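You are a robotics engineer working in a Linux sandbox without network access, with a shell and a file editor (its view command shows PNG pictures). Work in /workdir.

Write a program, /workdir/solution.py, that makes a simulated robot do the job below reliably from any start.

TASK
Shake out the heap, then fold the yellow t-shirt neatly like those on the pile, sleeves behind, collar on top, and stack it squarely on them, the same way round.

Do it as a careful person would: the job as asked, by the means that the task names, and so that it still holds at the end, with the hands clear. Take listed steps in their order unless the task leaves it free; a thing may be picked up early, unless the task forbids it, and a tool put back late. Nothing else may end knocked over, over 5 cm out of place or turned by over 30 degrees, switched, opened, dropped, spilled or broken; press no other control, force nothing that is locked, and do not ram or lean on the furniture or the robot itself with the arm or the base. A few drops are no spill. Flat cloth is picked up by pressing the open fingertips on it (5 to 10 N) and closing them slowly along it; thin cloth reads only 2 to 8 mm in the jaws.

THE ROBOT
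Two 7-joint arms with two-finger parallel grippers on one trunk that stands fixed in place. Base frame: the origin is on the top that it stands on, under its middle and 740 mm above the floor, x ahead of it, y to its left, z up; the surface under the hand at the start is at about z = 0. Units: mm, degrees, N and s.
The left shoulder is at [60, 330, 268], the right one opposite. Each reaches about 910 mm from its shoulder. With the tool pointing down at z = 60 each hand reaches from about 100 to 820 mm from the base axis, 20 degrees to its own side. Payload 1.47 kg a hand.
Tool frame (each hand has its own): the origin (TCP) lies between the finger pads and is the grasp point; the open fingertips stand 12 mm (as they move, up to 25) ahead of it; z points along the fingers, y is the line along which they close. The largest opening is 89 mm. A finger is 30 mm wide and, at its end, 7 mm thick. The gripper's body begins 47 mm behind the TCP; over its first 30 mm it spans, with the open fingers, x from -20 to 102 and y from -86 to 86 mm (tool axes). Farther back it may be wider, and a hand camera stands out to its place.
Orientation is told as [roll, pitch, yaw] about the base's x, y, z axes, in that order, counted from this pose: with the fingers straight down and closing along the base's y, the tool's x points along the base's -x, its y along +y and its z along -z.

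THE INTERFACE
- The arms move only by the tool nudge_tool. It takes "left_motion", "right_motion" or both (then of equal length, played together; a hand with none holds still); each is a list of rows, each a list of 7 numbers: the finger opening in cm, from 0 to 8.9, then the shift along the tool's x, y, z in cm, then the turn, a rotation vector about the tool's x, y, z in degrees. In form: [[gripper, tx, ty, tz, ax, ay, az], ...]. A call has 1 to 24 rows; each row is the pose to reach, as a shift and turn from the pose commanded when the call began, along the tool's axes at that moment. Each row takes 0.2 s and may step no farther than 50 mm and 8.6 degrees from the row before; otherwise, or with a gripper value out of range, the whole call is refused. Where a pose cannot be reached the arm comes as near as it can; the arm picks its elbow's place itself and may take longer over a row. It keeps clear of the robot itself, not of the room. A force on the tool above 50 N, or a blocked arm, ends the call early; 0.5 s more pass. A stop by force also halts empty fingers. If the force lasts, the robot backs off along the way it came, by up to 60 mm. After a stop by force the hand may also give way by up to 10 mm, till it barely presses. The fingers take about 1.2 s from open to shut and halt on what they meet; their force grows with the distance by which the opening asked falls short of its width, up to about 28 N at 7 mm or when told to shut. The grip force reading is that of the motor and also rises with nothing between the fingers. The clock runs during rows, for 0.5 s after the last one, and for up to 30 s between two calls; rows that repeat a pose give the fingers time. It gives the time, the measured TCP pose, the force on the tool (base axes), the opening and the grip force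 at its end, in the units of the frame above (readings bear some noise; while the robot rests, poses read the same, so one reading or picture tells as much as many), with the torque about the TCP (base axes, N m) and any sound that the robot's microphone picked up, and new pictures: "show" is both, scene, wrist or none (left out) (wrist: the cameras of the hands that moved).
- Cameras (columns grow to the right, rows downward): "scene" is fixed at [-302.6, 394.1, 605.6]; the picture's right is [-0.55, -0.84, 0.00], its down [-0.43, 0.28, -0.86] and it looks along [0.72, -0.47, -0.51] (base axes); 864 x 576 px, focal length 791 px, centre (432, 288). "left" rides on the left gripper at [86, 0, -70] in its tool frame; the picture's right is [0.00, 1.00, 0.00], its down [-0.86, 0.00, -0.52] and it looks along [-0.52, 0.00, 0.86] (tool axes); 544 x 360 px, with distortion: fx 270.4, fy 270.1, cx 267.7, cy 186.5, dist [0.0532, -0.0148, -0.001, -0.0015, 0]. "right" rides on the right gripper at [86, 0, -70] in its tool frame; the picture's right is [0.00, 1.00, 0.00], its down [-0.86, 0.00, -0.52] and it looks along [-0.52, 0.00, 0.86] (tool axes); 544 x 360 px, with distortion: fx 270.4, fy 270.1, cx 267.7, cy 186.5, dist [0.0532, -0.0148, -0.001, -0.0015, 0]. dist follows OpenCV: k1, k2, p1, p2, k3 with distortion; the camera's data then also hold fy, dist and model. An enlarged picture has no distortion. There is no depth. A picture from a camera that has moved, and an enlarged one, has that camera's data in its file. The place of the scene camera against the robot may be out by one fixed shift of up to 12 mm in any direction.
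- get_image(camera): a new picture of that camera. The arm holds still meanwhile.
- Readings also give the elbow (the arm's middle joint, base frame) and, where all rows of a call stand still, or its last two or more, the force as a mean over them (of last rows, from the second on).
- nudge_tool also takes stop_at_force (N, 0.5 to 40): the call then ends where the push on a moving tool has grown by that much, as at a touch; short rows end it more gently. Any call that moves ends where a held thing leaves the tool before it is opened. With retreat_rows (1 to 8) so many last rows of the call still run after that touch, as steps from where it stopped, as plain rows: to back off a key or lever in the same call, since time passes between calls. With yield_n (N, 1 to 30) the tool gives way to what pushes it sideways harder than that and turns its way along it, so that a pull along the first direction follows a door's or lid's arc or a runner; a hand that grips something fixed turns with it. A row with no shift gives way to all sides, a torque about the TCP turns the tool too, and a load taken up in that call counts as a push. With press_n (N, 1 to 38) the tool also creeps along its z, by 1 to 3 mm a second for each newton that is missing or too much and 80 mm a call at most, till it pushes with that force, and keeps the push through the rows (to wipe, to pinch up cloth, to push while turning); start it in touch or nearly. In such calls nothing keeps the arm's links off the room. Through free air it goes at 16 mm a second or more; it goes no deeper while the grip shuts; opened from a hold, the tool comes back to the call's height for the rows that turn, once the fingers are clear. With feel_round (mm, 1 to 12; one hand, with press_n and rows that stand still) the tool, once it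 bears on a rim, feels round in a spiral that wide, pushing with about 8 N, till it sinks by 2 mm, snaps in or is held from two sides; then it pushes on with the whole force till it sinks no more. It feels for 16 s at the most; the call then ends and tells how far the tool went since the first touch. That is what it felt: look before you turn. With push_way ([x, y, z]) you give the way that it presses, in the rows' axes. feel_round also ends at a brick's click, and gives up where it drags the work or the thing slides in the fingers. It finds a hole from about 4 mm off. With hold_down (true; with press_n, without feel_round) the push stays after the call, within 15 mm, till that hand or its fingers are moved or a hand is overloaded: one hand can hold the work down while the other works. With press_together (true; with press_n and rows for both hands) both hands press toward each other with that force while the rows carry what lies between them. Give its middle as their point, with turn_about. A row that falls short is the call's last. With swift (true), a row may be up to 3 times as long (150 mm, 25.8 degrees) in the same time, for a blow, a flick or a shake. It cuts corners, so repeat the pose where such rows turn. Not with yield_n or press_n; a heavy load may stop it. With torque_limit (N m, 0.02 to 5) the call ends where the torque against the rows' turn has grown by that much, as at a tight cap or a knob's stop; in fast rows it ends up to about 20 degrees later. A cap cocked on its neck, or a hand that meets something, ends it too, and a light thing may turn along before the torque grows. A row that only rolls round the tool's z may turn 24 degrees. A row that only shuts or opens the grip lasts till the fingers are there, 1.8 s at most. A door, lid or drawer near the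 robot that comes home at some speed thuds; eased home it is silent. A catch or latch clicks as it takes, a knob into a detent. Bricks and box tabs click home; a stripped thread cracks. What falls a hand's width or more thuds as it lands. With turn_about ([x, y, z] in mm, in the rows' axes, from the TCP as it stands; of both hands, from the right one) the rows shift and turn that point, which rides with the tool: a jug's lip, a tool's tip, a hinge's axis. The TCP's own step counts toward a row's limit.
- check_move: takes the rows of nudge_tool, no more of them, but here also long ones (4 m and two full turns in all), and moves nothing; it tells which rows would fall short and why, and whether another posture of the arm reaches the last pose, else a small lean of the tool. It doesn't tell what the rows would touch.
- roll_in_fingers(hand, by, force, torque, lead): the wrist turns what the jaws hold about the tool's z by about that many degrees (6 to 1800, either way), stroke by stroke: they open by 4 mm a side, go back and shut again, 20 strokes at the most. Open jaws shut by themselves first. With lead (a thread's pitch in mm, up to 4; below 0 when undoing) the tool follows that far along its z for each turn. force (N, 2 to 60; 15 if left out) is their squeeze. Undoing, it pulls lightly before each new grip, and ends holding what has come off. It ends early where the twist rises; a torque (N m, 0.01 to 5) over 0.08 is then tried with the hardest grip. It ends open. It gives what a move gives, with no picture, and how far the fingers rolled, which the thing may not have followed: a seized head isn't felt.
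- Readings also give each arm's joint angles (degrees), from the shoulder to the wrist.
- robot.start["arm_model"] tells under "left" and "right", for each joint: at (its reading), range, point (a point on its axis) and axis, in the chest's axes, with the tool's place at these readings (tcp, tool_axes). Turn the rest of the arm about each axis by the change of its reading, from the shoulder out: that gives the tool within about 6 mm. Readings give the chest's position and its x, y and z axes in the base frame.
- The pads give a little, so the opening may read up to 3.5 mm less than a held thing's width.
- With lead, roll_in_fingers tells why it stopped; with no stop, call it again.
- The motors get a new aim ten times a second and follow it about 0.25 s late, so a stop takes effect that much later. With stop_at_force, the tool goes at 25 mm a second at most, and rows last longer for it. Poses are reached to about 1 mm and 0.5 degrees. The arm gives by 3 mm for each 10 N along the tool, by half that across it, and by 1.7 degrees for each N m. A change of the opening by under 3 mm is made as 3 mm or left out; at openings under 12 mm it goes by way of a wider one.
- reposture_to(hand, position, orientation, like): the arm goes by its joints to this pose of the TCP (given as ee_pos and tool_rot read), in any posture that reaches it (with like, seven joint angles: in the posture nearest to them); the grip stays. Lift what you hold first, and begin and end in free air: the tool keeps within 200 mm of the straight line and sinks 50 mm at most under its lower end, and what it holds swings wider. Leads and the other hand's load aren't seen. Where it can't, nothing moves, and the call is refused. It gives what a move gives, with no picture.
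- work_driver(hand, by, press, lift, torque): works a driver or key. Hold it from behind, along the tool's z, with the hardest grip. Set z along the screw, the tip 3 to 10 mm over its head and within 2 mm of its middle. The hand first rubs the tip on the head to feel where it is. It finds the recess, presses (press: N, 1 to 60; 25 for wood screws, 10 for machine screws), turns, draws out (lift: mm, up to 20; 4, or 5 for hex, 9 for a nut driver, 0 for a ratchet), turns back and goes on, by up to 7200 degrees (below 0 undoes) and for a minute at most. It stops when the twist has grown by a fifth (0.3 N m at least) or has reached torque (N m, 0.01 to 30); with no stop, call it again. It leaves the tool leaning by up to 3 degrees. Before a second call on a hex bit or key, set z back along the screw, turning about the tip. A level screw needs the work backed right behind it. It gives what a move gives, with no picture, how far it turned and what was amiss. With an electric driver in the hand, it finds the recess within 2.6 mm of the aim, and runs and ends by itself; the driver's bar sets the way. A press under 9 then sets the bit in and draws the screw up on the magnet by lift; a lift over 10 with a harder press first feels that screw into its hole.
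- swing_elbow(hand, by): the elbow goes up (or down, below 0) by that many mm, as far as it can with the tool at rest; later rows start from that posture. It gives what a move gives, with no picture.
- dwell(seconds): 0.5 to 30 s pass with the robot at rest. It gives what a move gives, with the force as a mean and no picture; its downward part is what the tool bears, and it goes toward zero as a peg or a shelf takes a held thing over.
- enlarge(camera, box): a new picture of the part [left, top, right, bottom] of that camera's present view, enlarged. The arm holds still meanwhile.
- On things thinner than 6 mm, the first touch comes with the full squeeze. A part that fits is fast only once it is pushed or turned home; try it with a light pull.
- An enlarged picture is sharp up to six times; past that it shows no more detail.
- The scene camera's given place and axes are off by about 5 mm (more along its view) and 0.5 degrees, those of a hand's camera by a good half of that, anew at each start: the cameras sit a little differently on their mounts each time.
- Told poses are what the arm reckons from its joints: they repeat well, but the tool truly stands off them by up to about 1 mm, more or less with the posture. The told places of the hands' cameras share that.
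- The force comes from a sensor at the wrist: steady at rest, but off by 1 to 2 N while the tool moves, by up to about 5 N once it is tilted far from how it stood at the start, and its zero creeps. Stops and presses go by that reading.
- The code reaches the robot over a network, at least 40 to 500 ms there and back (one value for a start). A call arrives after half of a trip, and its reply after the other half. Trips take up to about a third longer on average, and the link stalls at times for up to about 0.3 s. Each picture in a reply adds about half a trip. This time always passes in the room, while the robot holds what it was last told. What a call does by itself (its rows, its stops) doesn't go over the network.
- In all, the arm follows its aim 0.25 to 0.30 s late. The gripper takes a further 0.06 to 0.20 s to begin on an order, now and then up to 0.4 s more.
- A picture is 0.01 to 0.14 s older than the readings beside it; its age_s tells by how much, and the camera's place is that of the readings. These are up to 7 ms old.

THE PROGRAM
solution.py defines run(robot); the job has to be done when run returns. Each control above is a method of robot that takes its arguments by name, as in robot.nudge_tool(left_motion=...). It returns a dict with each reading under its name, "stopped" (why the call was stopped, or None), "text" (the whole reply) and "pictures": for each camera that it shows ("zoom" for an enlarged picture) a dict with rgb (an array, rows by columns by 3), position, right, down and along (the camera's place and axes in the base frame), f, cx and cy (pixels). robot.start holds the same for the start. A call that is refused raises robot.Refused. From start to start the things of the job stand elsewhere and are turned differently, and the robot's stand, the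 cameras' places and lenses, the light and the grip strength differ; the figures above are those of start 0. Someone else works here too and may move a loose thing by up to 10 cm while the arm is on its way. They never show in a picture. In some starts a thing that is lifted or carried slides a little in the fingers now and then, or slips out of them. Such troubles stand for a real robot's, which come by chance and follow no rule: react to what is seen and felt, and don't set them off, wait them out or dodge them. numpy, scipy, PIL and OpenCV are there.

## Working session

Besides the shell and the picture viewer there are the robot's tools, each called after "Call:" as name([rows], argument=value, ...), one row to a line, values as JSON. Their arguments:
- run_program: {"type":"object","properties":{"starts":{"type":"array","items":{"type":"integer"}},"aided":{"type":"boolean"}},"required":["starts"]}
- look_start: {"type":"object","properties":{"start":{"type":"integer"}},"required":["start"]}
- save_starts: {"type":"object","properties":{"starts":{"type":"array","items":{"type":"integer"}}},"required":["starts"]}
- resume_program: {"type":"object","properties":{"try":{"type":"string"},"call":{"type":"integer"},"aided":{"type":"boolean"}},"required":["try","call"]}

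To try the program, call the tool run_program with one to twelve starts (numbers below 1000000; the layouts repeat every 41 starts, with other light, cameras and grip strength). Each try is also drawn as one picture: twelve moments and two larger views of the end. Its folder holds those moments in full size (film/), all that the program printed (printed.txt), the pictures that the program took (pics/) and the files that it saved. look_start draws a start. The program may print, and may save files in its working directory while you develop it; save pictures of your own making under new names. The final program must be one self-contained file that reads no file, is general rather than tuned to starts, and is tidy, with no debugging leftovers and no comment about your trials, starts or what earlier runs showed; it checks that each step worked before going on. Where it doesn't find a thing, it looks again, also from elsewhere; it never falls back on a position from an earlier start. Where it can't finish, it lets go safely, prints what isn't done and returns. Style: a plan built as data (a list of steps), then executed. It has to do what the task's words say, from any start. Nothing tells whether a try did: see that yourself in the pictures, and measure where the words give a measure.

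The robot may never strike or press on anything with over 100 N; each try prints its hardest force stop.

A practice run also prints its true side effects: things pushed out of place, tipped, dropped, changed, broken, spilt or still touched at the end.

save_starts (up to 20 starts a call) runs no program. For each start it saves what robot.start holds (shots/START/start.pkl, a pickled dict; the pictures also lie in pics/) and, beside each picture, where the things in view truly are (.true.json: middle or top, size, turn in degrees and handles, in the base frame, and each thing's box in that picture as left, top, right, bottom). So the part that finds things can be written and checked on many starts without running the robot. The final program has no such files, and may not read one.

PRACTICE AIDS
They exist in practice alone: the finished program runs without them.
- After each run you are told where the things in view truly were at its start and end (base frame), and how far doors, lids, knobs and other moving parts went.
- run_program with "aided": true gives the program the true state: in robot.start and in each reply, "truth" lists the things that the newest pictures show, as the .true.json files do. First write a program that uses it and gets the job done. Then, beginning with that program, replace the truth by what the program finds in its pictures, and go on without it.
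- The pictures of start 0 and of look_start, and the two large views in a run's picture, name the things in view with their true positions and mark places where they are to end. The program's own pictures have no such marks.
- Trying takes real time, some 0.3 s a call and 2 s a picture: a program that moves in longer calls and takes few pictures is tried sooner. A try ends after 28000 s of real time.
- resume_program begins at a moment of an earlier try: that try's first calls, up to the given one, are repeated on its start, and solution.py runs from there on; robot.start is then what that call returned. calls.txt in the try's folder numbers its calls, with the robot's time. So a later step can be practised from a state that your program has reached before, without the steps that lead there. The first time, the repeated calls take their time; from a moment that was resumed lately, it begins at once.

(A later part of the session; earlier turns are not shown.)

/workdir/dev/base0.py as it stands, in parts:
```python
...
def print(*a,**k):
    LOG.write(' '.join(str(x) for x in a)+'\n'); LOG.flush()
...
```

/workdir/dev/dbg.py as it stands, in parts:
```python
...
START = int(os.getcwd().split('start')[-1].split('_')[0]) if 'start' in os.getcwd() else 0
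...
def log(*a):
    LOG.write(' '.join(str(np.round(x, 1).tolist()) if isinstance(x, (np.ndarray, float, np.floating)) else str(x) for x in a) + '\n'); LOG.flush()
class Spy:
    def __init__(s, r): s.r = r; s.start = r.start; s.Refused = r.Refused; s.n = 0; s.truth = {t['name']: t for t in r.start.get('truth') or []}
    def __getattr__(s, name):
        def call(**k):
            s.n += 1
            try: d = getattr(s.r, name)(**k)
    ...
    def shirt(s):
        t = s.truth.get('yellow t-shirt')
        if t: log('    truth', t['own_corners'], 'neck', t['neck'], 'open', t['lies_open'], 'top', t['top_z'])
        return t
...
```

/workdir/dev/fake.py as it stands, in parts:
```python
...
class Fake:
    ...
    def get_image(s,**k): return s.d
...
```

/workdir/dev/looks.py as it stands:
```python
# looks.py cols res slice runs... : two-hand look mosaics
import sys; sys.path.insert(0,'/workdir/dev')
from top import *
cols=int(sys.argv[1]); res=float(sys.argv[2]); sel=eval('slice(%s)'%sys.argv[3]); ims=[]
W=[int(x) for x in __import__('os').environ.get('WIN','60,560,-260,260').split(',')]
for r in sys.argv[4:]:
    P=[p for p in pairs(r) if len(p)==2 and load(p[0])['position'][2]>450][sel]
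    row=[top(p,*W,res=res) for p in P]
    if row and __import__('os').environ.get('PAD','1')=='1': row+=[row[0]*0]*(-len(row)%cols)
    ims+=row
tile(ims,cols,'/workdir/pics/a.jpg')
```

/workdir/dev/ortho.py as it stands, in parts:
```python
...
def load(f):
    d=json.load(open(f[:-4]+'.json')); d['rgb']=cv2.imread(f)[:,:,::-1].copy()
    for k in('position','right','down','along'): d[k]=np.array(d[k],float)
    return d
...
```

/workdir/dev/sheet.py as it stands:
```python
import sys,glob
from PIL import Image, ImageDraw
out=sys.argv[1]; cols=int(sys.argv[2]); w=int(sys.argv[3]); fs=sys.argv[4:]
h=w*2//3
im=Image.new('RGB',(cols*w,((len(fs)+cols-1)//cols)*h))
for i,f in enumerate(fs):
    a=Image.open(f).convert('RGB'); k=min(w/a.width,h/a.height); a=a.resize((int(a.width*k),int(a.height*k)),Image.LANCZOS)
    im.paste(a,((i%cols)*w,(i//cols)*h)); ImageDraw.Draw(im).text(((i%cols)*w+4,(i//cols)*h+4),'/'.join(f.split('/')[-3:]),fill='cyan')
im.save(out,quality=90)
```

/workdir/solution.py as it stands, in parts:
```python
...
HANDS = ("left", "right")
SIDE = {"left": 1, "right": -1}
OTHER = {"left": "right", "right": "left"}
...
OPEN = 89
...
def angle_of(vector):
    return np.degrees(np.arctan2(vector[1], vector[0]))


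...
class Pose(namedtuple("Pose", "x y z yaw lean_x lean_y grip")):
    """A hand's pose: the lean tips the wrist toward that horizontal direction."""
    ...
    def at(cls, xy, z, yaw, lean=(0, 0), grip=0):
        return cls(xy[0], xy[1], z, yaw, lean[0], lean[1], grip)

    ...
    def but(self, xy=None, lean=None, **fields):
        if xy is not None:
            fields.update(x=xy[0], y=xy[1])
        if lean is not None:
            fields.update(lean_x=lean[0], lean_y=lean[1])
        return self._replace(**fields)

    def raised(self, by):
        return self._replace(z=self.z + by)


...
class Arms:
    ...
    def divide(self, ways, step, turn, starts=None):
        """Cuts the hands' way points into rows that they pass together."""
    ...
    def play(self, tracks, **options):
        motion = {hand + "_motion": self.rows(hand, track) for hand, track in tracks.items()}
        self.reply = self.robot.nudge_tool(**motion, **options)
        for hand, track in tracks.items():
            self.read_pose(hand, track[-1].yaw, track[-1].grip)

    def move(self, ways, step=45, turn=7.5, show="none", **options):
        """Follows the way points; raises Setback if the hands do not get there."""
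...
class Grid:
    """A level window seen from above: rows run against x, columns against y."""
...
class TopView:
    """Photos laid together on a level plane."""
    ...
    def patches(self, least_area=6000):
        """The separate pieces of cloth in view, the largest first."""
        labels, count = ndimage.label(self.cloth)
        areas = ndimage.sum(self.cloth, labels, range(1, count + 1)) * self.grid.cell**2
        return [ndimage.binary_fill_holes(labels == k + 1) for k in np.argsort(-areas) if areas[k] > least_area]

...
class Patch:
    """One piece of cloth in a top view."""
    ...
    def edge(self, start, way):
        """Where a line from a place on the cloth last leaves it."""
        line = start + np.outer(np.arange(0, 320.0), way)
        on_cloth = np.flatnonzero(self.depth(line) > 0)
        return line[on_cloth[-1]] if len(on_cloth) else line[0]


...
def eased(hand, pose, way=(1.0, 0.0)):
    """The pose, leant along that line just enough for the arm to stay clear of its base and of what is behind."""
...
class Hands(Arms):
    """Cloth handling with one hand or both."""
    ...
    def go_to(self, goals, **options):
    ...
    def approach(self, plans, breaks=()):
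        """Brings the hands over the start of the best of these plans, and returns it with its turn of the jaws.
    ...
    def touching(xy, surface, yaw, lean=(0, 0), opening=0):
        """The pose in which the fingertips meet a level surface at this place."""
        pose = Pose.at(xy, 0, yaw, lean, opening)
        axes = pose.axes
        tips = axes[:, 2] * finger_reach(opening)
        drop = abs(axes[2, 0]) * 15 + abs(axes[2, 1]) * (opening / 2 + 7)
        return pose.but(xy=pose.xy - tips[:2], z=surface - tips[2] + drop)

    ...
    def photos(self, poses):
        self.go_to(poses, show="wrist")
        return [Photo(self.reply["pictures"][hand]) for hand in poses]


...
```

View /workdir/pics/a.jpg

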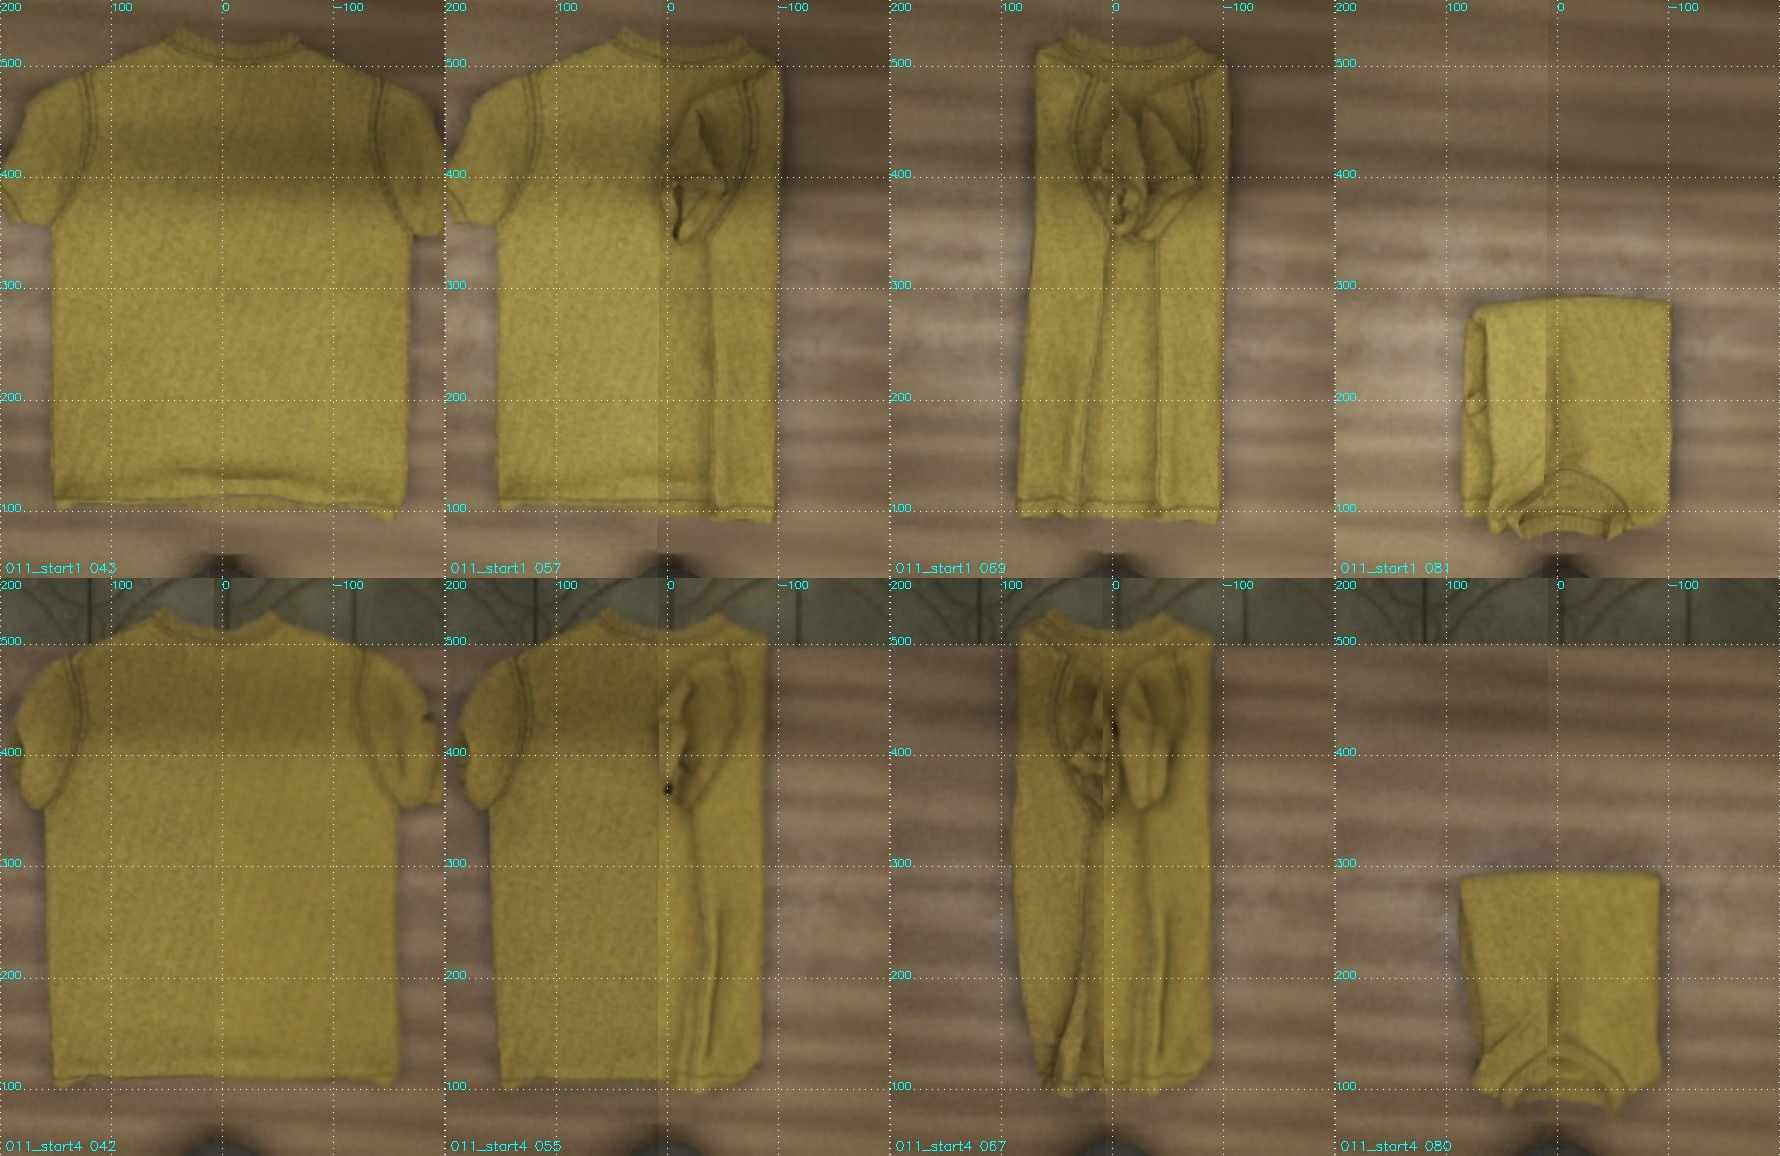

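```bash
cd /workdir
python - <<'E'
import re
s=open('/workdir/dev/dbg.py').read()
s=s.replace("""    def __init__(s, r): s.r = r; s.start = r.start;""","""    def __init__(s, r):
        import pickle
        if 'arm_model' not in r.start: r.start['arm_model'] = pickle.load(open(f'/workdir/shots/{START}/start.pkl', 'rb'))['arm_model']
        s.r = r; s.start = r.start;""")
s+='''
def ticket(name):
    for k in range(1000):
        try: os.mkdir(f'/tmp/ticket_{name}_{k}'); return k
        except FileExistsError: pass
'''
open('/workdir/dev/dbg.py','w').write(s)
E
cat > dev/e2.py <<'E'

BENCH = Grid((20, 620), (-390, 390), 1.5)
def look(H):
    ph = H.photos({h: Pose.at((330, 110 * SIDE[h]), 440, 0, (26, 0), OPEN) for h in HANDS})
    v = TopView(ph, BENCH, 15); H.robot.shirt(); log('LOOK')
    return Patch(v, v.patches()[0])
def trial(H, P, h, out, style, lean, opening, depth, top, drag, carry_lean=None, end_lean=None, shift=0):
    o = OTHER[h]
    H.go_to({o: Pose.at((420, 300 * SIDE[o]), 250, 90 * SIDE[o], (0, 25 * SIDE[o]), OPEN)})
    out = np.array(out, float); e = P.edge(P.middle, out); length = (e - P.edge(P.middle, -out)) @ out
    log('edge', e, 'length', length)
    yaw = angle_of(out) - (0 if style == 'pleat' else 90)
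    mid = e - out * (depth + (opening / 2 * np.cos(np.radians(lean)) if style != 'pleat' else 0))
    first = H.touching(mid, 0 if style != 'pleat' else 10, yaw, out * lean, opening)
    cl = lean if carry_lean is None else carry_lean; el = lean if end_lean is None else end_lean
    hang_len = length - 15
    z0 = min(top, hang_len + 15)
    over = e - out * (hang_len - np.sqrt(max(hang_len**2 - top**2, 0))) * 0.75
    way = [first, H.touching(e - out * 20, 45, yaw, out * lean), H.touching(e - out * 20 + (over - e) * 0.4, top * 0.65, yaw, out * (lean + cl) / 2), H.touching(over, top, yaw, out * cl)]
    end = e + out * (shift - 15); begin = end - out * (np.sqrt(max(hang_len**2 - 0, 0)) * min(1, z0 / hang_len) + drag) if top > hang_len else over
    down = [H.touching(begin, z0 + (15 if top > hang_len else 0), yaw, out * cl)]
    for t in np.linspace(0, 1, 7)[1:]:
        down.append(H.touching(begin + (end - begin) * t, 8 + (z0 - 8) * (1 - t) * (1 + 0.3 * t), yaw, out * (cl + (el - cl) * t)))
    way = H.approach([{h: way + down}])[h]
    if style == 'scoop':
        pre = way[0].but(xy=way[0].xy + out * (depth + 12))
        H.move({h: [pre.raised(60), pre.raised(25), pre.raised(6)]})
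        H.play(H.divide({h: [pre.raised(-8)]}, 4, 5), stop_at_force=3)
        z = H.pose[h].z + 1.5
        H.move({h: [H.pose[h].but(z=z), way[0].but(z=z)]}, step=10, show='scene')
        H.move({h: [H.pose[h].but(grip=0)]})
    else:
        H.move({h: [way[0].raised(30), way[0].raised(5)]})
        H.play({h: [H.pose[h]] * 4 + [H.pose[h].but(grip=0)]}, press_n=7)
    H.move({h: way[1:4]}, step=25, show='scene'); H.robot.get_image(camera=o); H.robot.shirt()
    H.move({h: way[4:8]}, step=25, show='scene')
    H.move({h: way[8:]}, step=25, show='scene')
    if style == 'pleat':
        H.play({h: [H.pose[h]] * 4}, press_n=5)
        H.play({h: [H.pose[h].but(grip=opening)]}, press_n=5)
    else: H.move({h: [H.pose[h].but(grip=30)]})
    p = H.pose[h]; k = np.sin(np.radians(el))
    H.move({h: [p.but(xy=p.xy + out * 35 * k).raised(10), eased(h, p.but(xy=p.xy + out * 50 * k).raised(100))]}, step=20)
    P = look(H); H.robot.get_image(camera='scene')
    return P
VARIANTS = [dict(out=(1, 0), style='scoop', lean=50, opening=50, depth=25, top=260, drag=80, shift=150),
            dict(out=(0, -1), style='scoop', lean=50, opening=50, depth=25, top=240, drag=60, shift=40),
            dict(out=(1, 0), style='pleat', lean=0, opening=70, depth=20, top=260, drag=80, shift=150),
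            dict(out=(1, 0), style='scoop', lean=50, opening=50, depth=25, top=90, drag=0, shift=160),
            ]
def run(robot):
    global WORKPLACE_X
    WORKPLACE_X = (-180, 900)
    k = int(os.environ['V']) if 'V' in os.environ else ticket('a')
    log('cwd', os.getcwd(), 'ticket', k, VARIANTS[k], list(robot.start))
    R = Spy(robot); H = Hands(R)
    try:
        P = look(H)
        trial(H, P, 'left' if VARIANTS[k]['out'][1] >= 0 else 'right', **VARIANTS[k])
    except Setback as e:
        log('SETBACK', e); print('setback', e)
E
cat src/[a-d]_*.py dev/dbg.py dev/e2.py > solution.py; for v in 0 1 2 3; do V=$v python dev/fake.py 4 011_start4:5; grep -v '^#.*nudge' /tmp/f_start4/log.txt | cut -c1-400; done
```

```text
setback out of reach
cwd /tmp/f_start4 ticket 0 {'out': (1, 0), 'style': 'scoop', 'lean': 50, 'opening': 50, 'depth': 25, 'top': 260, 'drag': 80, 'shift': 150} ['stopped', 'text', 'time', 'left_ee_pos', 'left_tool_rot', 'left_force', 'left_wrist_torque', 'left_width', 'left_gripper_force', 'left_joint angles', 'left_elbow', 'right_ee_pos', 'right_tool_rot', 'right_force', 'right_wrist_torque', 'right_width', 'right_gr
    truth [[223.0, 121.0, 1.0], [232.0, 49.0, 1.0], [129.0, -7.0, 1.0], [304.0, 97.0, 1.0]] neck [205.0, -42.0, 5.0] open 0.2 top 111.0
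LOOK
edge [504.4, -1.7] length 402.0
    rooms [-2210, -5008, -2532, -10478, -197, -1612, -3203, -971] 0.2s
    why [(0, 'left', 'joint', (-105, 38, [-6, 140, -4, -108, 42, 186, 141], [605, -2, 106, 270, 50, 0, 0])), (0, 'left', 'rear', 14, [37, 9], [588, -2, 130, 270, 50, 0, 0], [35, 24, -12, 64, 28, 145, 64]), (0, 'left', 'front', -14, [41, 6], [658, -2, 29, 270, 50, 0, 0], [15, 113, -1, -34, 25, 147, 121])]
SETBACK out of reach
cwd /tmp/f_start4 ticket 1 {'out': (0, -1), 'style': 'scoop', 'lean': 50, 'opening': 50, 'depth': 25, 'top': 240, 'drag': 60, 'shift': 40} ['stopped', 'text', 'time', 'left_ee_pos', 'left_tool_rot', 'left_force', 'left_wrist_torque', 'left_width', 'left_gripper_force', 'left_joint angles', 'left_elbow', 'right_ee_pos', 'right_tool_rot', 'right_force', 'right_wrist_torque', 'right_width', 'right_gr
    truth [[223.0, 121.0, 1.0], [232.0, 49.0, 1.0], [129.0, -7.0, 1.0], [304.0, 97.0, 1.0]] neck [205.0, -42.0, 5.0] open 0.2 top 111.0
LOOK
edge [312.4, -88.7] length 179.0
    rooms [-14, 38] 0.0s
#12 [0s t=16.6] get_i {'camera': 'left'} 
    truth [[223.0, 121.0, 1.0], [232.0, 49.0, 1.0], [129.0, -7.0, 1.0], [304.0, 97.0, 1.0]] neck [205.0, -42.0, 5.0] open 0.2 top 111.0
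    truth [[223.0, 121.0, 1.0], [232.0, 49.0, 1.0], [129.0, -7.0, 1.0], [304.0, 97.0, 1.0]] neck [205.0, -42.0, 5.0] open 0.2 top 111.0
LOOK
#19 [1s t=28.3] get_i {'camera': 'scene'} 
cwd /tmp/f_start4 ticket 2 {'out': (1, 0), 'style': 'pleat', 'lean': 0, 'opening': 70, 'depth': 20, 'top': 260, 'drag': 80, 'shift': 150} ['stopped', 'text', 'time', 'left_ee_pos', 'left_tool_rot', 'left_force', 'left_wrist_torque', 'left_width', 'left_gripper_force', 'left_joint angles', 'left_elbow', 'right_ee_pos', 'right_tool_rot', 'right_force', 'right_wrist_torque', 'right_width', 'right_gri
    truth [[223.0, 121.0, 1.0], [232.0, 49.0, 1.0], [129.0, -7.0, 1.0], [304.0, 97.0, 1.0]] neck [205.0, -42.0, 5.0] open 0.2 top 111.0
LOOK
edge [504.4, -1.7] length 402.0
#10 [0s t=12.4] get_i {'camera': 'right'} 
    truth [[223.0, 121.0, 1.0], [232.0, 49.0, 1.0], [129.0, -7.0, 1.0], [304.0, 97.0, 1.0]] neck [205.0, -42.0, 5.0] open 0.2 top 111.0
    truth [[223.0, 121.0, 1.0], [232.0, 49.0, 1.0], [129.0, -7.0, 1.0], [304.0, 97.0, 1.0]] neck [205.0, -42.0, 5.0] open 0.2 top 111.0
LOOK
#18 [1s t=24.2] get_i {'camera': 'scene'} 
setback out of reach
cwd /tmp/f_start4 ticket 3 {'out': (1, 0), 'style': 'scoop', 'lean': 50, 'opening': 50, 'depth': 25, 'top': 90, 'drag': 0, 'shift': 160} ['stopped', 'text', 'time', 'left_ee_pos', 'left_tool_rot', 'left_force', 'left_wrist_torque', 'left_width', 'left_gripper_force', 'left_joint angles', 'left_elbow', 'right_ee_pos', 'right_tool_rot', 'right_force', 'right_wrist_torque', 'right_width', 'right_grip
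    truth [[223.0, 121.0, 1.0], [232.0, 49.0, 1.0], [129.0, -7.0, 1.0], [304.0, 97.0, 1.0]] neck [205.0, -42.0, 5.0] open 0.2 top 111.0
LOOK
edge [504.4, -1.7] length 402.0
    rooms [-2164, -693, -2125, -5390, -917, -2110, -124, -1810] 0.1s
    why [(0, 'left', 'joint', (-68, 31, [45, 122, 26, -71, -5, 167, 127], [541, -2, 101, 270, 50, 0, 0])), (0, 'left', 'front', -24, [36, 6], [668, -2, 29, 270, 50, 0, 0], [6, 79, 18, 40, -15, 112, 128])]
SETBACK out of reach
```

```bash
cd /workdir; sed -i 's/top=260, drag=80, shift=150),$/top=260, drag=70, shift=90),/; s/top=90, drag=0, shift=160/top=90, drag=0, shift=100/' dev/e2.py; cat src/[a-d]_*.py dev/dbg.py dev/e2.py > solution.py; for v in 0 1 2 3; do V=$v python dev/fake.py 4 011_start4:6; grep -v '^#.*nudge\|truth\|cwd' /tmp/f_start4/log.txt | cut -c1-400; done; python -c "
import pickle;d=pickle.load(open('shots/4/start.pkl','rb'));print(d['arm_model']['left']['range'])"
```

```text
LOOK
edge [295.1, -5.4] length 197.0
#12 [0s t=15.0] get_i {'camera': 'right'} 
LOOK
#19 [1s t=25.7] get_i {'camera': 'scene'} 
LOOK
edge [197.1, -90.4] length 172.0
    rooms [5, 5, 5, 5] 0.1s
    why [(0, 'right', 'joint', (1, 35, [76, -19, -56, 180, 103, 32, -81], [197, -134, 29, -180, 0, -50, 0])), (0, 'right', 'fixed', 5, [33, 6, 23], [197, -98, 63, -180, 0, -50, 0], [80, -31, -45, 179, 110, 20, -72])]
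#12 [0s t=16.4] get_i {'camera': 'left'} 
    rooms [22] 0.0s
LOOK
#19 [1s t=27.9] get_i {'camera': 'scene'} 
LOOK
edge [295.1, -5.4] length 197.0
#10 [0s t=12.4] get_i {'camera': 'right'} 
LOOK
#18 [1s t=24.4] get_i {'camera': 'scene'} 
LOOK
edge [295.1, -5.4] length 197.0
#12 [0s t=13.4] get_i {'camera': 'right'} 
LOOK
#19 [0s t=21.5] get_i {'camera': 'scene'} 
[[-175.0, 175.0], [-116.0, 118.0], [-175.0, 175.0], [-3.0, 181.0], [-175.0, 175.0], [-95.0, 178.0], [-175.0, 175.0]]
```

```bash
cd /workdir; sed -i "s/out=(0, -1), style='scoop', lean=50, opening=50, depth=25, top=240, drag=60, shift=40/out=(0, -1), style='scoop', lean=35, opening=56, depth=22, top=240, drag=60, shift=0/" dev/e2.py; cat src/[a-d]_*.py dev/dbg.py dev/e2.py > solution.py; for v in 1; do V=$v python dev/fake.py 4 011_start4:6; grep -v '^#.*nudge\|truth\|cwd' /tmp/f_start4/log.txt | cut -c1-400; done
```

```text
LOOK
edge [197.1, -90.4] length 172.0
    rooms [18] 0.0s
#12 [0s t=16.4] get_i {'camera': 'left'} 
LOOK
#19 [1s t=28.3] get_i {'camera': 'scene'} 
```

Call:
resume_program(try="011_start4", call=63, aided=true)

```text
start 4: the program ran to its end; ended at 183 s after 19 calls; force stops 0; side effects: none; picture: runs/012_start4/film.png
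truly, at the start (base frame, mm): yellow t-shirt middle [223.0, 8.0, 32.0], its own corners (two of the hem, then the upper outer ends) [[227.0, -71.0, 1.0], [218.0, 1.0, 1.0], [321.0, 57.0, 1.0], [146.0, -47.0, 1.0]], the middle of its top edge [245.0, 92.0, 5.0], 20% lying open
truly, at the end (base frame, mm): yellow t-shirt middle [302.0, -7.0, 19.0], its own corners (two of the hem, then the upper outer ends) [[197.0, -37.0, 10.0], [190.0, 53.0, 12.0], [308.0, 37.0, 23.0], [296.0, -70.0, 13.0]], the middle of its top edge [204.0, -7.0, 38.0], 23% lying open
```

Call:
resume_program(try="011_start4", call=63, aided=true)

```text
start 4: the program ran to its end; ended at 160 s after 7 calls; force stops 0; side effects: none; picture: runs/013_start4/film.png
truly, at the start (base frame, mm): yellow t-shirt middle [223.0, 8.0, 32.0], its own corners (two of the hem, then the upper outer ends) [[227.0, -71.0, 1.0], [218.0, 1.0, 1.0], [321.0, 57.0, 1.0], [146.0, -47.0, 1.0]], the middle of its top edge [245.0, 92.0, 5.0], 20% lying open
truly, at the end (base frame, mm): yellow t-shirt middle [198.0, -7.0, 15.0], its own corners (two of the hem, then the upper outer ends) [[104.0, -29.0, 19.0], [104.0, 21.0, 21.0], [205.0, 33.0, 24.0], [201.0, -63.0, 19.0]], the middle of its top edge [95.0, -3.0, 18.0], 26% lying open
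setback the right hand did not reach its place
```

```bash
cd /workdir; ls -d runs/01[2-9]*; head -3 runs/01[2-9]*/log.txt | cut -c1-400; ls /tmp | grep ticket
```

```text
runs/012_start4
runs/013_start4
==> runs/012_start4/log.txt <==
cwd /workdir/runs/012_start4 ticket 0 {'out': (1, 0), 'style': 'scoop', 'lean': 50, 'opening': 50, 'depth': 25, 'top': 260, 'drag': 70, 'shift': 90} ['stopped', 'text', 'time', 'left_ee_pos', 'left_tool_rot', 'left_force', 'left_wrist_torque', 'left_width', 'left_gripper_force', 'left_joint angles', 'left_elbow', 'right_ee_pos', 'right_tool_rot', 'right_force', 'right_wrist_torque', 'right_width',
#2 [450s t=151.1] nudge {'show': 'wrist', 'swift': True}  | l [329, 110, 439] [0, 26, 0] F[-0.9, 0.2, -0.4] w89.0 e97 j61,85,-145 | r [330, -110, 440] [0, 26, 0] F[0.5, 0.3, 0.1] w88.3 e97 j53,84,-145
    truth [[104.0, -29.0, 19.0], [104.0, 21.0, 21.0], [205.0, 33.0, 24.0], [201.0, -63.0, 19.0]] neck [95.0, -3.0, 18.0] open 0.3 top 40.0

==> runs/013_start4/log.txt <==
cwd /workdir/runs/013_start4 ticket 1 {'out': (0, -1), 'style': 'scoop', 'lean': 35, 'opening': 56, 'depth': 22, 'top': 240, 'drag': 60, 'shift': 0} ['stopped', 'text', 'time', 'left_ee_pos', 'left_tool_rot', 'left_force', 'left_wrist_torque', 'left_width', 'left_gripper_force', 'left_joint angles', 'left_elbow', 'right_ee_pos', 'right_tool_rot', 'right_force', 'right_wrist_torque', 'right_width',
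#2 [3s t=151.1] nudge {'show': 'wrist', 'swift': True}  | l [329, 110, 439] [0, 26, 0] F[-0.9, 0.2, -0.4] w89.0 e97 j61,85,-145 | r [330, -110, 440] [0, 26, 0] F[0.5, 0.3, 0.1] w88.3 e97 j53,84,-145
    truth [[104.0, -29.0, 19.0], [104.0, 21.0, 21.0], [205.0, 33.0, 24.0], [201.0, -63.0, 19.0]] neck [95.0, -3.0, 18.0] open 0.3 top 40.0
ticket_a_0
ticket_a_1
```

```bash
cd /workdir; cut -c1-250 runs/012_start4/log.txt | tail -n +2; tail -5 runs/013_start4/log.txt | cut -c1-300; python dev/sheet.py pics/b.jpg 4 480 $(ls runs/012_start4/pics/*.png | grep -v '/000' | tail -n +3)
```

```text
#2 [450s t=151.1] nudge {'show': 'wrist', 'swift': True}  | l [329, 110, 439] [0, 26, 0] F[-0.9, 0.2, -0.4] w89.0 e97 j61,85,-145 | r [330, -110, 440] [0, 26, 0] F[0.5, 0.3, 0.1] w88.3 e97 j53,84,-145
    truth [[104.0, -29.0, 19.0], [104.0, 21.0, 21.0], [205.0, 33.0, 24.0], [201.0, -63.0, 19.0]] neck [95.0, -3.0, 18.0] open 0.3 top 40.0
LOOK
#4 [452s t=154.3] nudge {'swift': True}  | r [420, -299, 248] [0, 25, -90] F[0.7, 0.0, -0.9] w88.3 e4 j28,136,-99
edge [294.9, -5.5] length 197.0
#6 [453s t=157.1] nudge {'swift': True}  | l [271, -6, 124] [50, 0, 90] F[-0.7, 0.0, -0.7] w49.6 e159 j63,109,-69
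#7 [454s t=158.8] nudge   | l [309, -6, 46] [50, 0, 90] F[-0.8, -0.1, -0.6] w49.6 e195 j59,102,-76
#8 [455s t=160.4] nudge {'stop_at_force': 3} STOP stopped in row 4 (left hand): the force on the tool changed by as much as was asked; the commanded pose now lies on the row's line, as far along as the tool got | l [308, -6, 40] [50, 0, 90] F[-1.4, 0
#9 [460s t=162.2] nudge {'show': 'scene'}  | l [271, -5, 41] [50, 0, 90] F[-0.1, 0.0, -0.5] w49.6 e177 j63,109,-75
#10 [469s t=164.5] nudge   | l [271, -5, 41] [50, 0, 90] F[-0.3, -0.1, -0.5] w4.5 e177 j63,109,-75
#11 [486s t=168.1] nudge {'show': 'scene'}  | l [177, -5, 281] [50, 0, 90] F[-0.3, 0.1, -1.0] w4.5 e95 j68,116,-48
    truth [[122.0, -35.0, 85.0], [118.0, 30.0, 83.0], [142.0, 29.0, 202.0], [170.0, -46.0, 180.0]] neck [81.0, -10.0, 121.0] open 0.1 top 288.0
#13 [504s t=171.8] nudge {'show': 'scene'}  | l [263, -6, 138] [50, 0, 90] F[-1.1, -0.2, -0.8] w4.5 e152 j63,110,-67
#14 [519s t=174.6] nudge {'show': 'scene'}  | l [388, -6, 30] [50, 0, 90] F[-1.4, -0.1, 1.3] w4.5 e248 j49,81,-75
#15 [526s t=176.4] nudge   | l [388, -6, 30] [50, 0, 90] F[-1.6, 0.0, 1.9] w30.4 e248 j49,81,-75
#16 [532s t=178.7] nudge   | l [426, -5, 129] [50, 0, 90] F[-0.7, 0.0, -0.9] w30.4 e258 j44,68,-70
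#18 [534s t=181.6] nudge {'show': 'wrist', 'swift': True}  | l [330, 111, 440] [0, 26, 0] F[-0.5, -0.1, -0.4] w89.0 e96 j48,85,-146 | r [330, -110, 440] [0, 26, 0] F[0.6, 0.6, -0.3] w88.3 e96 j52,84,-145
    truth [[197.0, -37.0, 10.0], [190.0, 53.0, 12.0], [308.0, 37.0, 23.0], [296.0, -70.0, 13.0]] neck [204.0, -7.0, 38.0] open 0.2 top 45.0
LOOK
    rooms [16, 15, 13, 0, -128, -115, -113, -115] 0.1s
#6 [7s t=158.6] nudge {'swift': True}  | r [197, -57, 123] [-36, -17, -174] F[0.9, 0.7, -0.9] w55.7 e-13 j38,168,-4
#7 [8s t=159.9] nudge   | r [196, -75, 110] [-36, -8, -178] F[0.6, 0.6, -1.2] w55.7 e-46 j41,176,-6
    SHORT 
SETBACK the right hand did not reach its place
```

View /workdir/pics/b.jpg

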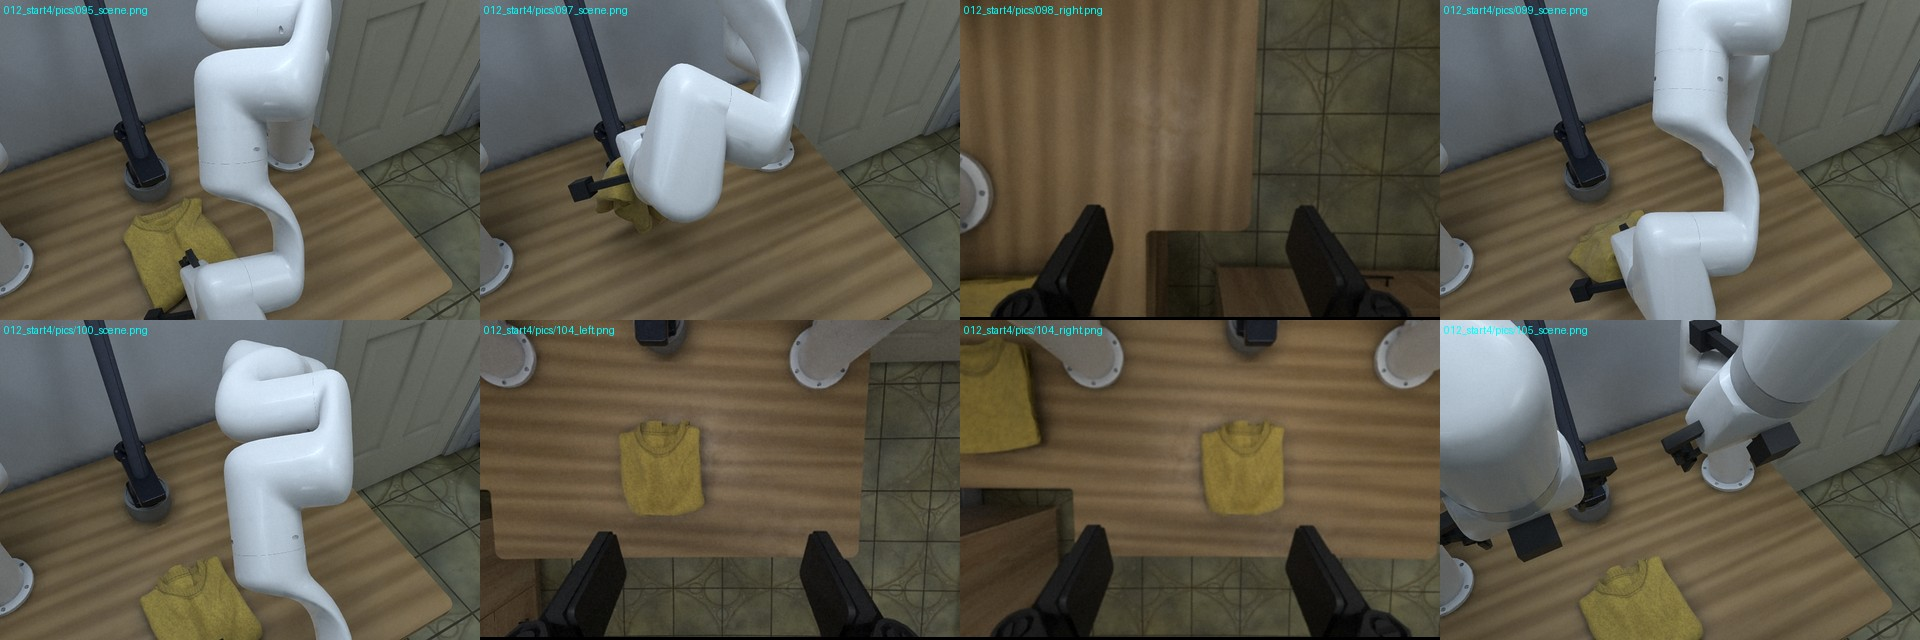

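Call:
resume_program(try="011_start4", call=63, aided=true)

```text
start 4: the program ran to its end; ended at 182 s after 18 calls; force stops 0; side effects: none; picture: runs/014_start4/film.png
truly, at the start (base frame, mm): yellow t-shirt middle [223.0, 8.0, 32.0], its own corners (two of the hem, then the upper outer ends) [[227.0, -71.0, 1.0], [218.0, 1.0, 1.0], [321.0, 57.0, 1.0], [146.0, -47.0, 1.0]], the middle of its top edge [245.0, 92.0, 5.0], 20% lying open
truly, at the end (base frame, mm): yellow t-shirt middle [286.0, -5.0, 18.0], its own corners (two of the hem, then the upper outer ends) [[174.0, -38.0, 14.0], [163.0, 49.0, 9.0], [296.0, 34.0, 28.0], [281.0, -70.0, 11.0]], the middle of its top edge [195.0, -7.0, 43.0], 25% lying open
```

Call:
resume_program(try="011_start4", call=63, aided=true)

```text
start 4: the program ran to its end; ended at 179 s after 19 calls; force stops 0; side effects: none; picture: runs/015_start4/film.png
truly, at the start (base frame, mm): yellow t-shirt middle [223.0, 8.0, 32.0], its own corners (two of the hem, then the upper outer ends) [[227.0, -71.0, 1.0], [218.0, 1.0, 1.0], [321.0, 57.0, 1.0], [146.0, -47.0, 1.0]], the middle of its top edge [245.0, 92.0, 5.0], 20% lying open
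truly, at the end (base frame, mm): yellow t-shirt middle [311.0, -7.0, 16.0], its own corners (two of the hem, then the upper outer ends) [[211.0, -30.0, 19.0], [210.0, 21.0, 21.0], [315.0, 35.0, 21.0], [312.0, -64.0, 18.0]], the middle of its top edge [212.0, -2.0, 12.0], 25% lying open
```

```bash
cd /workdir; WIN=60,440,-150,150 PAD=0 python dev/looks.py 4 0.7 0,2 runs/012_start4 runs/014_start4 runs/015_start4; ls runs/014_start4/pics
```

```text
087_left.json
087_left.png
087_right.json
087_right.png
095_scene.json
095_scene.png
096_right.json
096_right.png
097_scene.json
097_scene.png
098_scene.json
098_scene.png
103_left.json
103_left.png
103_right.json
103_right.png
104_scene.json
104_scene.png
```

View /workdir/pics/a.jpg

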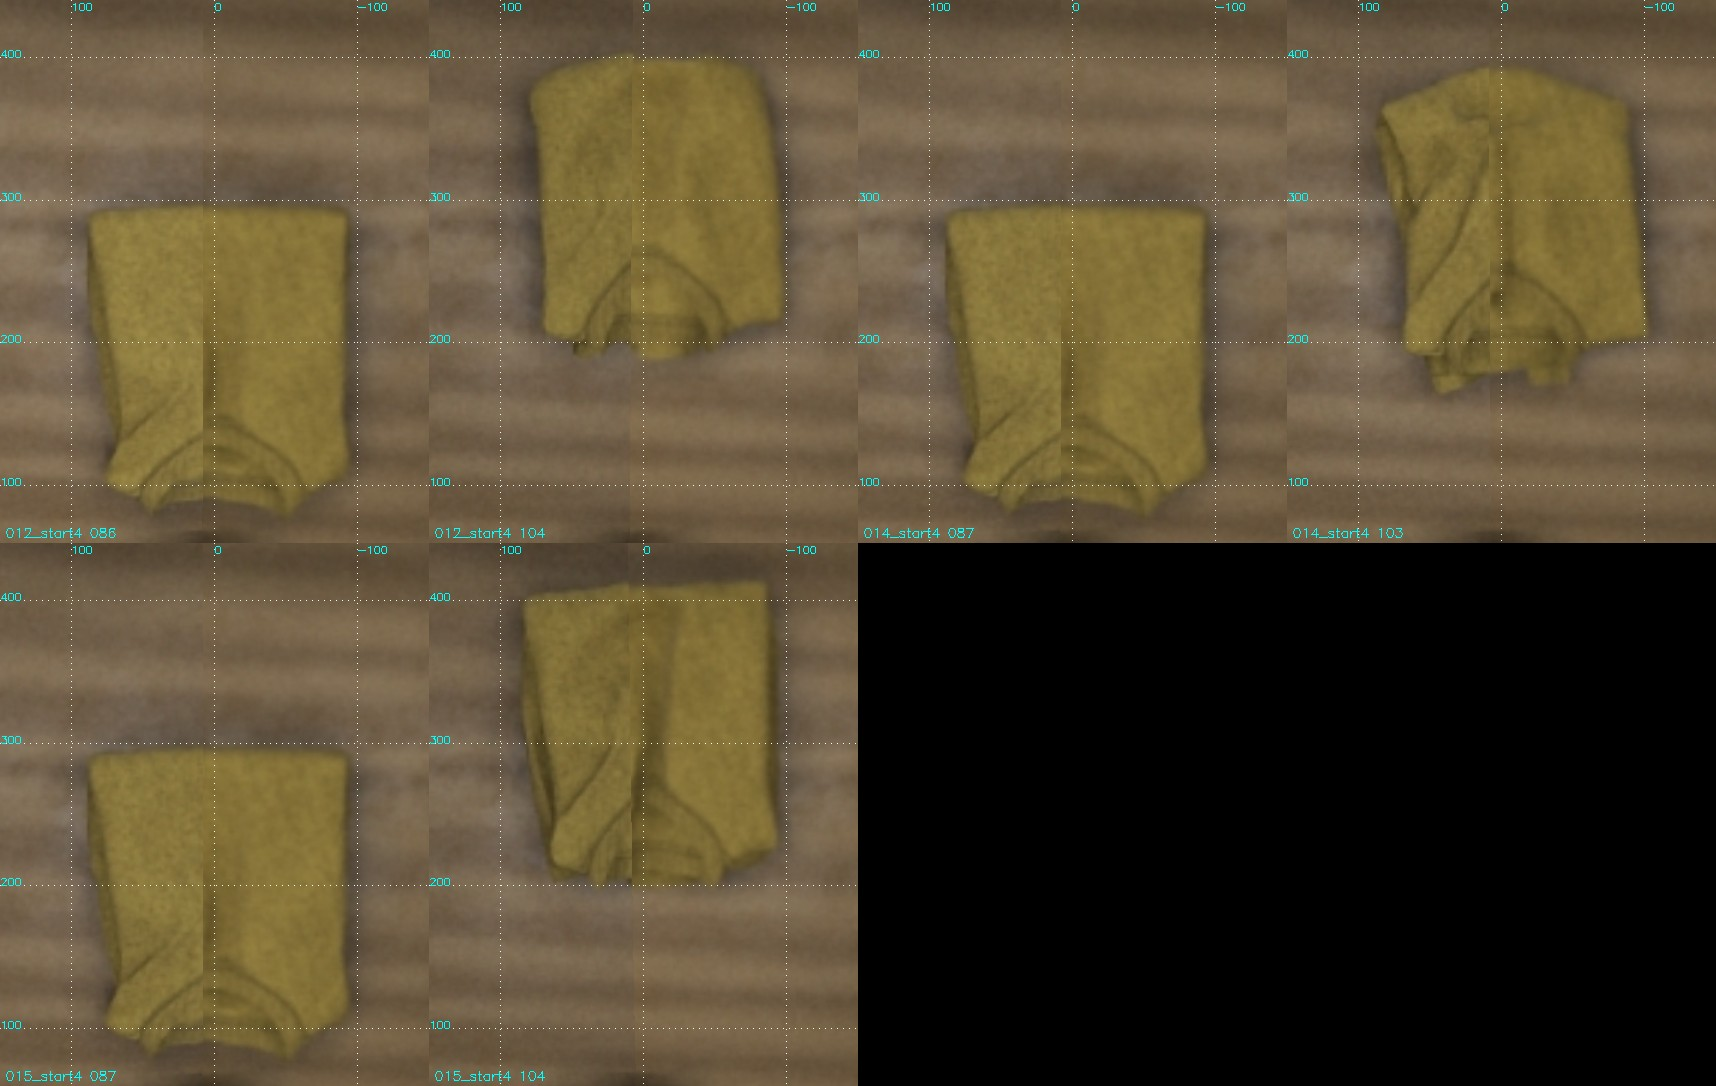

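```bash
cd /workdir
python - <<'E'
s=open('dev/e2.py').read()
a=s.index('VARIANTS = ['); b=s.index('def run')
s=s[:a]+'''VARIANTS = [dict(out=(1, 0), style='scoop', lean=50, opening=50, depth=25, top=260, drag=70, shift=90, carry_lean=0, end_lean=0),
            dict(out=(1, 0), style='scoop', lean=50, opening=50, depth=25, top=260, drag=10, shift=90, carry_lean=50, end_lean=10),
            dict(out=(1, 0), style='scoop', lean=50, opening=56, depth=45, top=260, drag=40, shift=90, carry_lean=30, end_lean=30),
            ]
'''+s[b:].replace("ticket('a')","ticket('b')")
open('dev/e2.py','w').write(s)
E
cat src/[a-d]_*.py dev/dbg.py dev/e2.py > solution.py
```

```text
(no output)
```

Call:
resume_program(try="011_start4", call=63, aided=true)

```text
start 4: the program ran to its end; ended at 183 s after 19 calls; force stops 0; side effects: none; picture: runs/016_start4/film.png
truly, at the start (base frame, mm): yellow t-shirt middle [223.0, 8.0, 32.0], its own corners (two of the hem, then the upper outer ends) [[227.0, -71.0, 1.0], [218.0, 1.0, 1.0], [321.0, 57.0, 1.0], [146.0, -47.0, 1.0]], the middle of its top edge [245.0, 92.0, 5.0], 20% lying open
truly, at the end (base frame, mm): yellow t-shirt middle [289.0, -4.0, 19.0], its own corners (two of the hem, then the upper outer ends) [[225.0, -22.0, 1.0], [193.0, 42.0, 12.0], [306.0, 36.0, 21.0], [187.0, -68.0, 15.0]], the middle of its top edge [211.0, -17.0, 22.0], 23% lying open
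```

Call:
resume_program(try="011_start4", call=63, aided=true)

```text
start 4: the program ran to its end; ended at 182 s after 19 calls; force stops 0; side effects: none; picture: runs/017_start4/film.png
truly, at the start (base frame, mm): yellow t-shirt middle [223.0, 8.0, 32.0], its own corners (two of the hem, then the upper outer ends) [[227.0, -71.0, 1.0], [218.0, 1.0, 1.0], [321.0, 57.0, 1.0], [146.0, -47.0, 1.0]], the middle of its top edge [245.0, 92.0, 5.0], 20% lying open
truly, at the end (base frame, mm): yellow t-shirt middle [309.0, -6.0, 20.0], its own corners (two of the hem, then the upper outer ends) [[225.0, -49.0, 3.0], [204.0, 41.0, 10.0], [309.0, 36.0, 26.0], [303.0, -49.0, 9.0]], the middle of its top edge [210.0, -18.0, 46.0], 22% lying open
```

Call:
resume_program(try="011_start4", call=63, aided=true)

```text
start 4: the program ran to its end; ended at 183 s after 19 calls; force stops 0; side effects: none; picture: runs/018_start4/film.png
truly, at the start (base frame, mm): yellow t-shirt middle [223.0, 8.0, 32.0], its own corners (two of the hem, then the upper outer ends) [[227.0, -71.0, 1.0], [218.0, 1.0, 1.0], [321.0, 57.0, 1.0], [146.0, -47.0, 1.0]], the middle of its top edge [245.0, 92.0, 5.0], 20% lying open
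truly, at the end (base frame, mm): yellow t-shirt middle [310.0, -7.0, 18.0], its own corners (two of the hem, then the upper outer ends) [[211.0, 8.0, 3.0], [200.0, 40.0, 17.0], [331.0, 37.0, 21.0], [294.0, -64.0, 12.0]], the middle of its top edge [224.0, -3.0, 26.0], 24% lying open
```

```bash
cd /workdir; WIN=140,440,-150,150 PAD=0 python dev/looks.py 4 0.7 1,2 runs/012_start4 runs/016_start4 runs/017_start4 runs/018_start4; grep truth runs/01[678]_start4/log.txt
```

```text
runs/016_start4/log.txt:cwd /workdir/runs/016_start4 ticket 0 {'out': (1, 0), 'style': 'scoop', 'lean': 50, 'opening': 50, 'depth': 25, 'top': 260, 'drag': 70, 'shift': 90, 'carry_lean': 0, 'end_lean': 0} ['stopped', 'text', 'time', 'left_ee_pos', 'left_tool_rot', 'left_force', 'left_wrist_torque', 'left_width', 'left_gripper_force', 'left_joint angles', 'left_elbow', 'right_ee_pos', 'right_tool_rot', 'right_force', 'right_wrist_torque', 'right_width', 'right_gripper_force', 'right_joint angles', 'right_elbow', 'chest position', 'chest axes', 'truth', 'pictures', 'arm_model']
runs/016_start4/log.txt:    truth [[104.0, -29.0, 19.0], [104.0, 21.0, 21.0], [205.0, 33.0, 24.0], [201.0, -63.0, 19.0]] neck [95.0, -3.0, 18.0] open 0.3 top 40.0
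runs/016_start4/log.txt:    truth [[210.0, -28.0, 37.0], [147.0, 25.0, 65.0], [153.0, 33.0, 188.0], [153.0, -87.0, 85.0]] neck [137.0, -19.0, 95.0] open 0.1 top 289.0
runs/016_start4/log.txt:    truth [[225.0, -22.0, 1.0], [193.0, 42.0, 12.0], [306.0, 36.0, 21.0], [187.0, -68.0, 15.0]] neck [211.0, -17.0, 22.0] open 0.2 top 52.0
runs/017_start4/log.txt:cwd /workdir/runs/017_start4 ticket 1 {'out': (1, 0), 'style': 'scoop', 'lean': 50, 'opening': 50, 'depth': 25, 'top': 260, 'drag': 10, 'shift': 90, 'carry_lean': 50, 'end_lean': 10} ['stopped', 'text', 'time', 'left_ee_pos', 'left_tool_rot', 'left_force', 'left_wrist_torque', 'left_width', 'left_gripper_force', 'left_joint angles', 'left_elbow', 'right_ee_pos', 'right_tool_rot', 'right_force', 'right_wrist_torque', 'right_width', 'right_gripper_force', 'right_joint angles', 'right_elbow', 'chest position', 'chest axes', 'truth', 'pictures', 'arm_model']
runs/017_start4/log.txt:    truth [[104.0, -29.0, 19.0], [104.0, 21.0, 21.0], [205.0, 33.0, 24.0], [201.0, -63.0, 19.0]] neck [95.0, -3.0, 18.0] open 0.3 top 40.0
runs/017_start4/log.txt:    truth [[120.0, -34.0, 86.0], [114.0, 32.0, 85.0], [140.0, 28.0, 203.0], [169.0, -45.0, 180.0]] neck [76.0, -11.0, 125.0] open 0.1 top 288.0
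runs/017_start4/log.txt:    truth [[225.0, -49.0, 3.0], [204.0, 41.0, 10.0], [309.0, 36.0, 26.0], [303.0, -49.0, 9.0]] neck [210.0, -18.0, 46.0] open 0.2 top 53.0
runs/018_start4/log.txt:cwd /workdir/runs/018_start4 ticket 2 {'out': (1, 0), 'style': 'scoop', 'lean': 50, 'opening': 56, 'depth': 45, 'top': 260, 'drag': 40, 'shift': 90, 'carry_lean': 30, 'end_lean': 30} ['stopped', 'text', 'time', 'left_ee_pos', 'left_tool_rot', 'left_force', 'left_wrist_torque', 'left_width', 'left_gripper_force', 'left_joint angles', 'left_elbow', 'right_ee_pos', 'right_tool_rot', 'right_force', 'right_wrist_torque', 'right_width', 'right_gripper_force', 'right_joint angles', 'right_elbow', 'chest position', 'chest axes', 'truth', 'pictures', 'arm_model']
runs/018_start4/log.txt:    truth [[104.0, -29.0, 19.0], [104.0, 21.0, 21.0], [205.0, 33.0, 24.0], [201.0, -63.0, 19.0]] neck [95.0, -3.0, 18.0] open 0.3 top 40.0
runs/018_start4/log.txt:    truth [[188.0, 2.0, 45.0], [135.0, 6.0, 69.0], [149.0, 32.0, 207.0], [235.0, -60.0, 96.0]] neck [122.0, -9.0, 111.0] open 0.1 top 295.0
runs/018_start4/log.txt:    truth [[211.0, 8.0, 3.0], [200.0, 40.0, 17.0], [331.0, 37.0, 21.0], [294.0, -64.0, 12.0]] neck [224.0, -3.0, 26.0] open 0.2 top 53.0
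```

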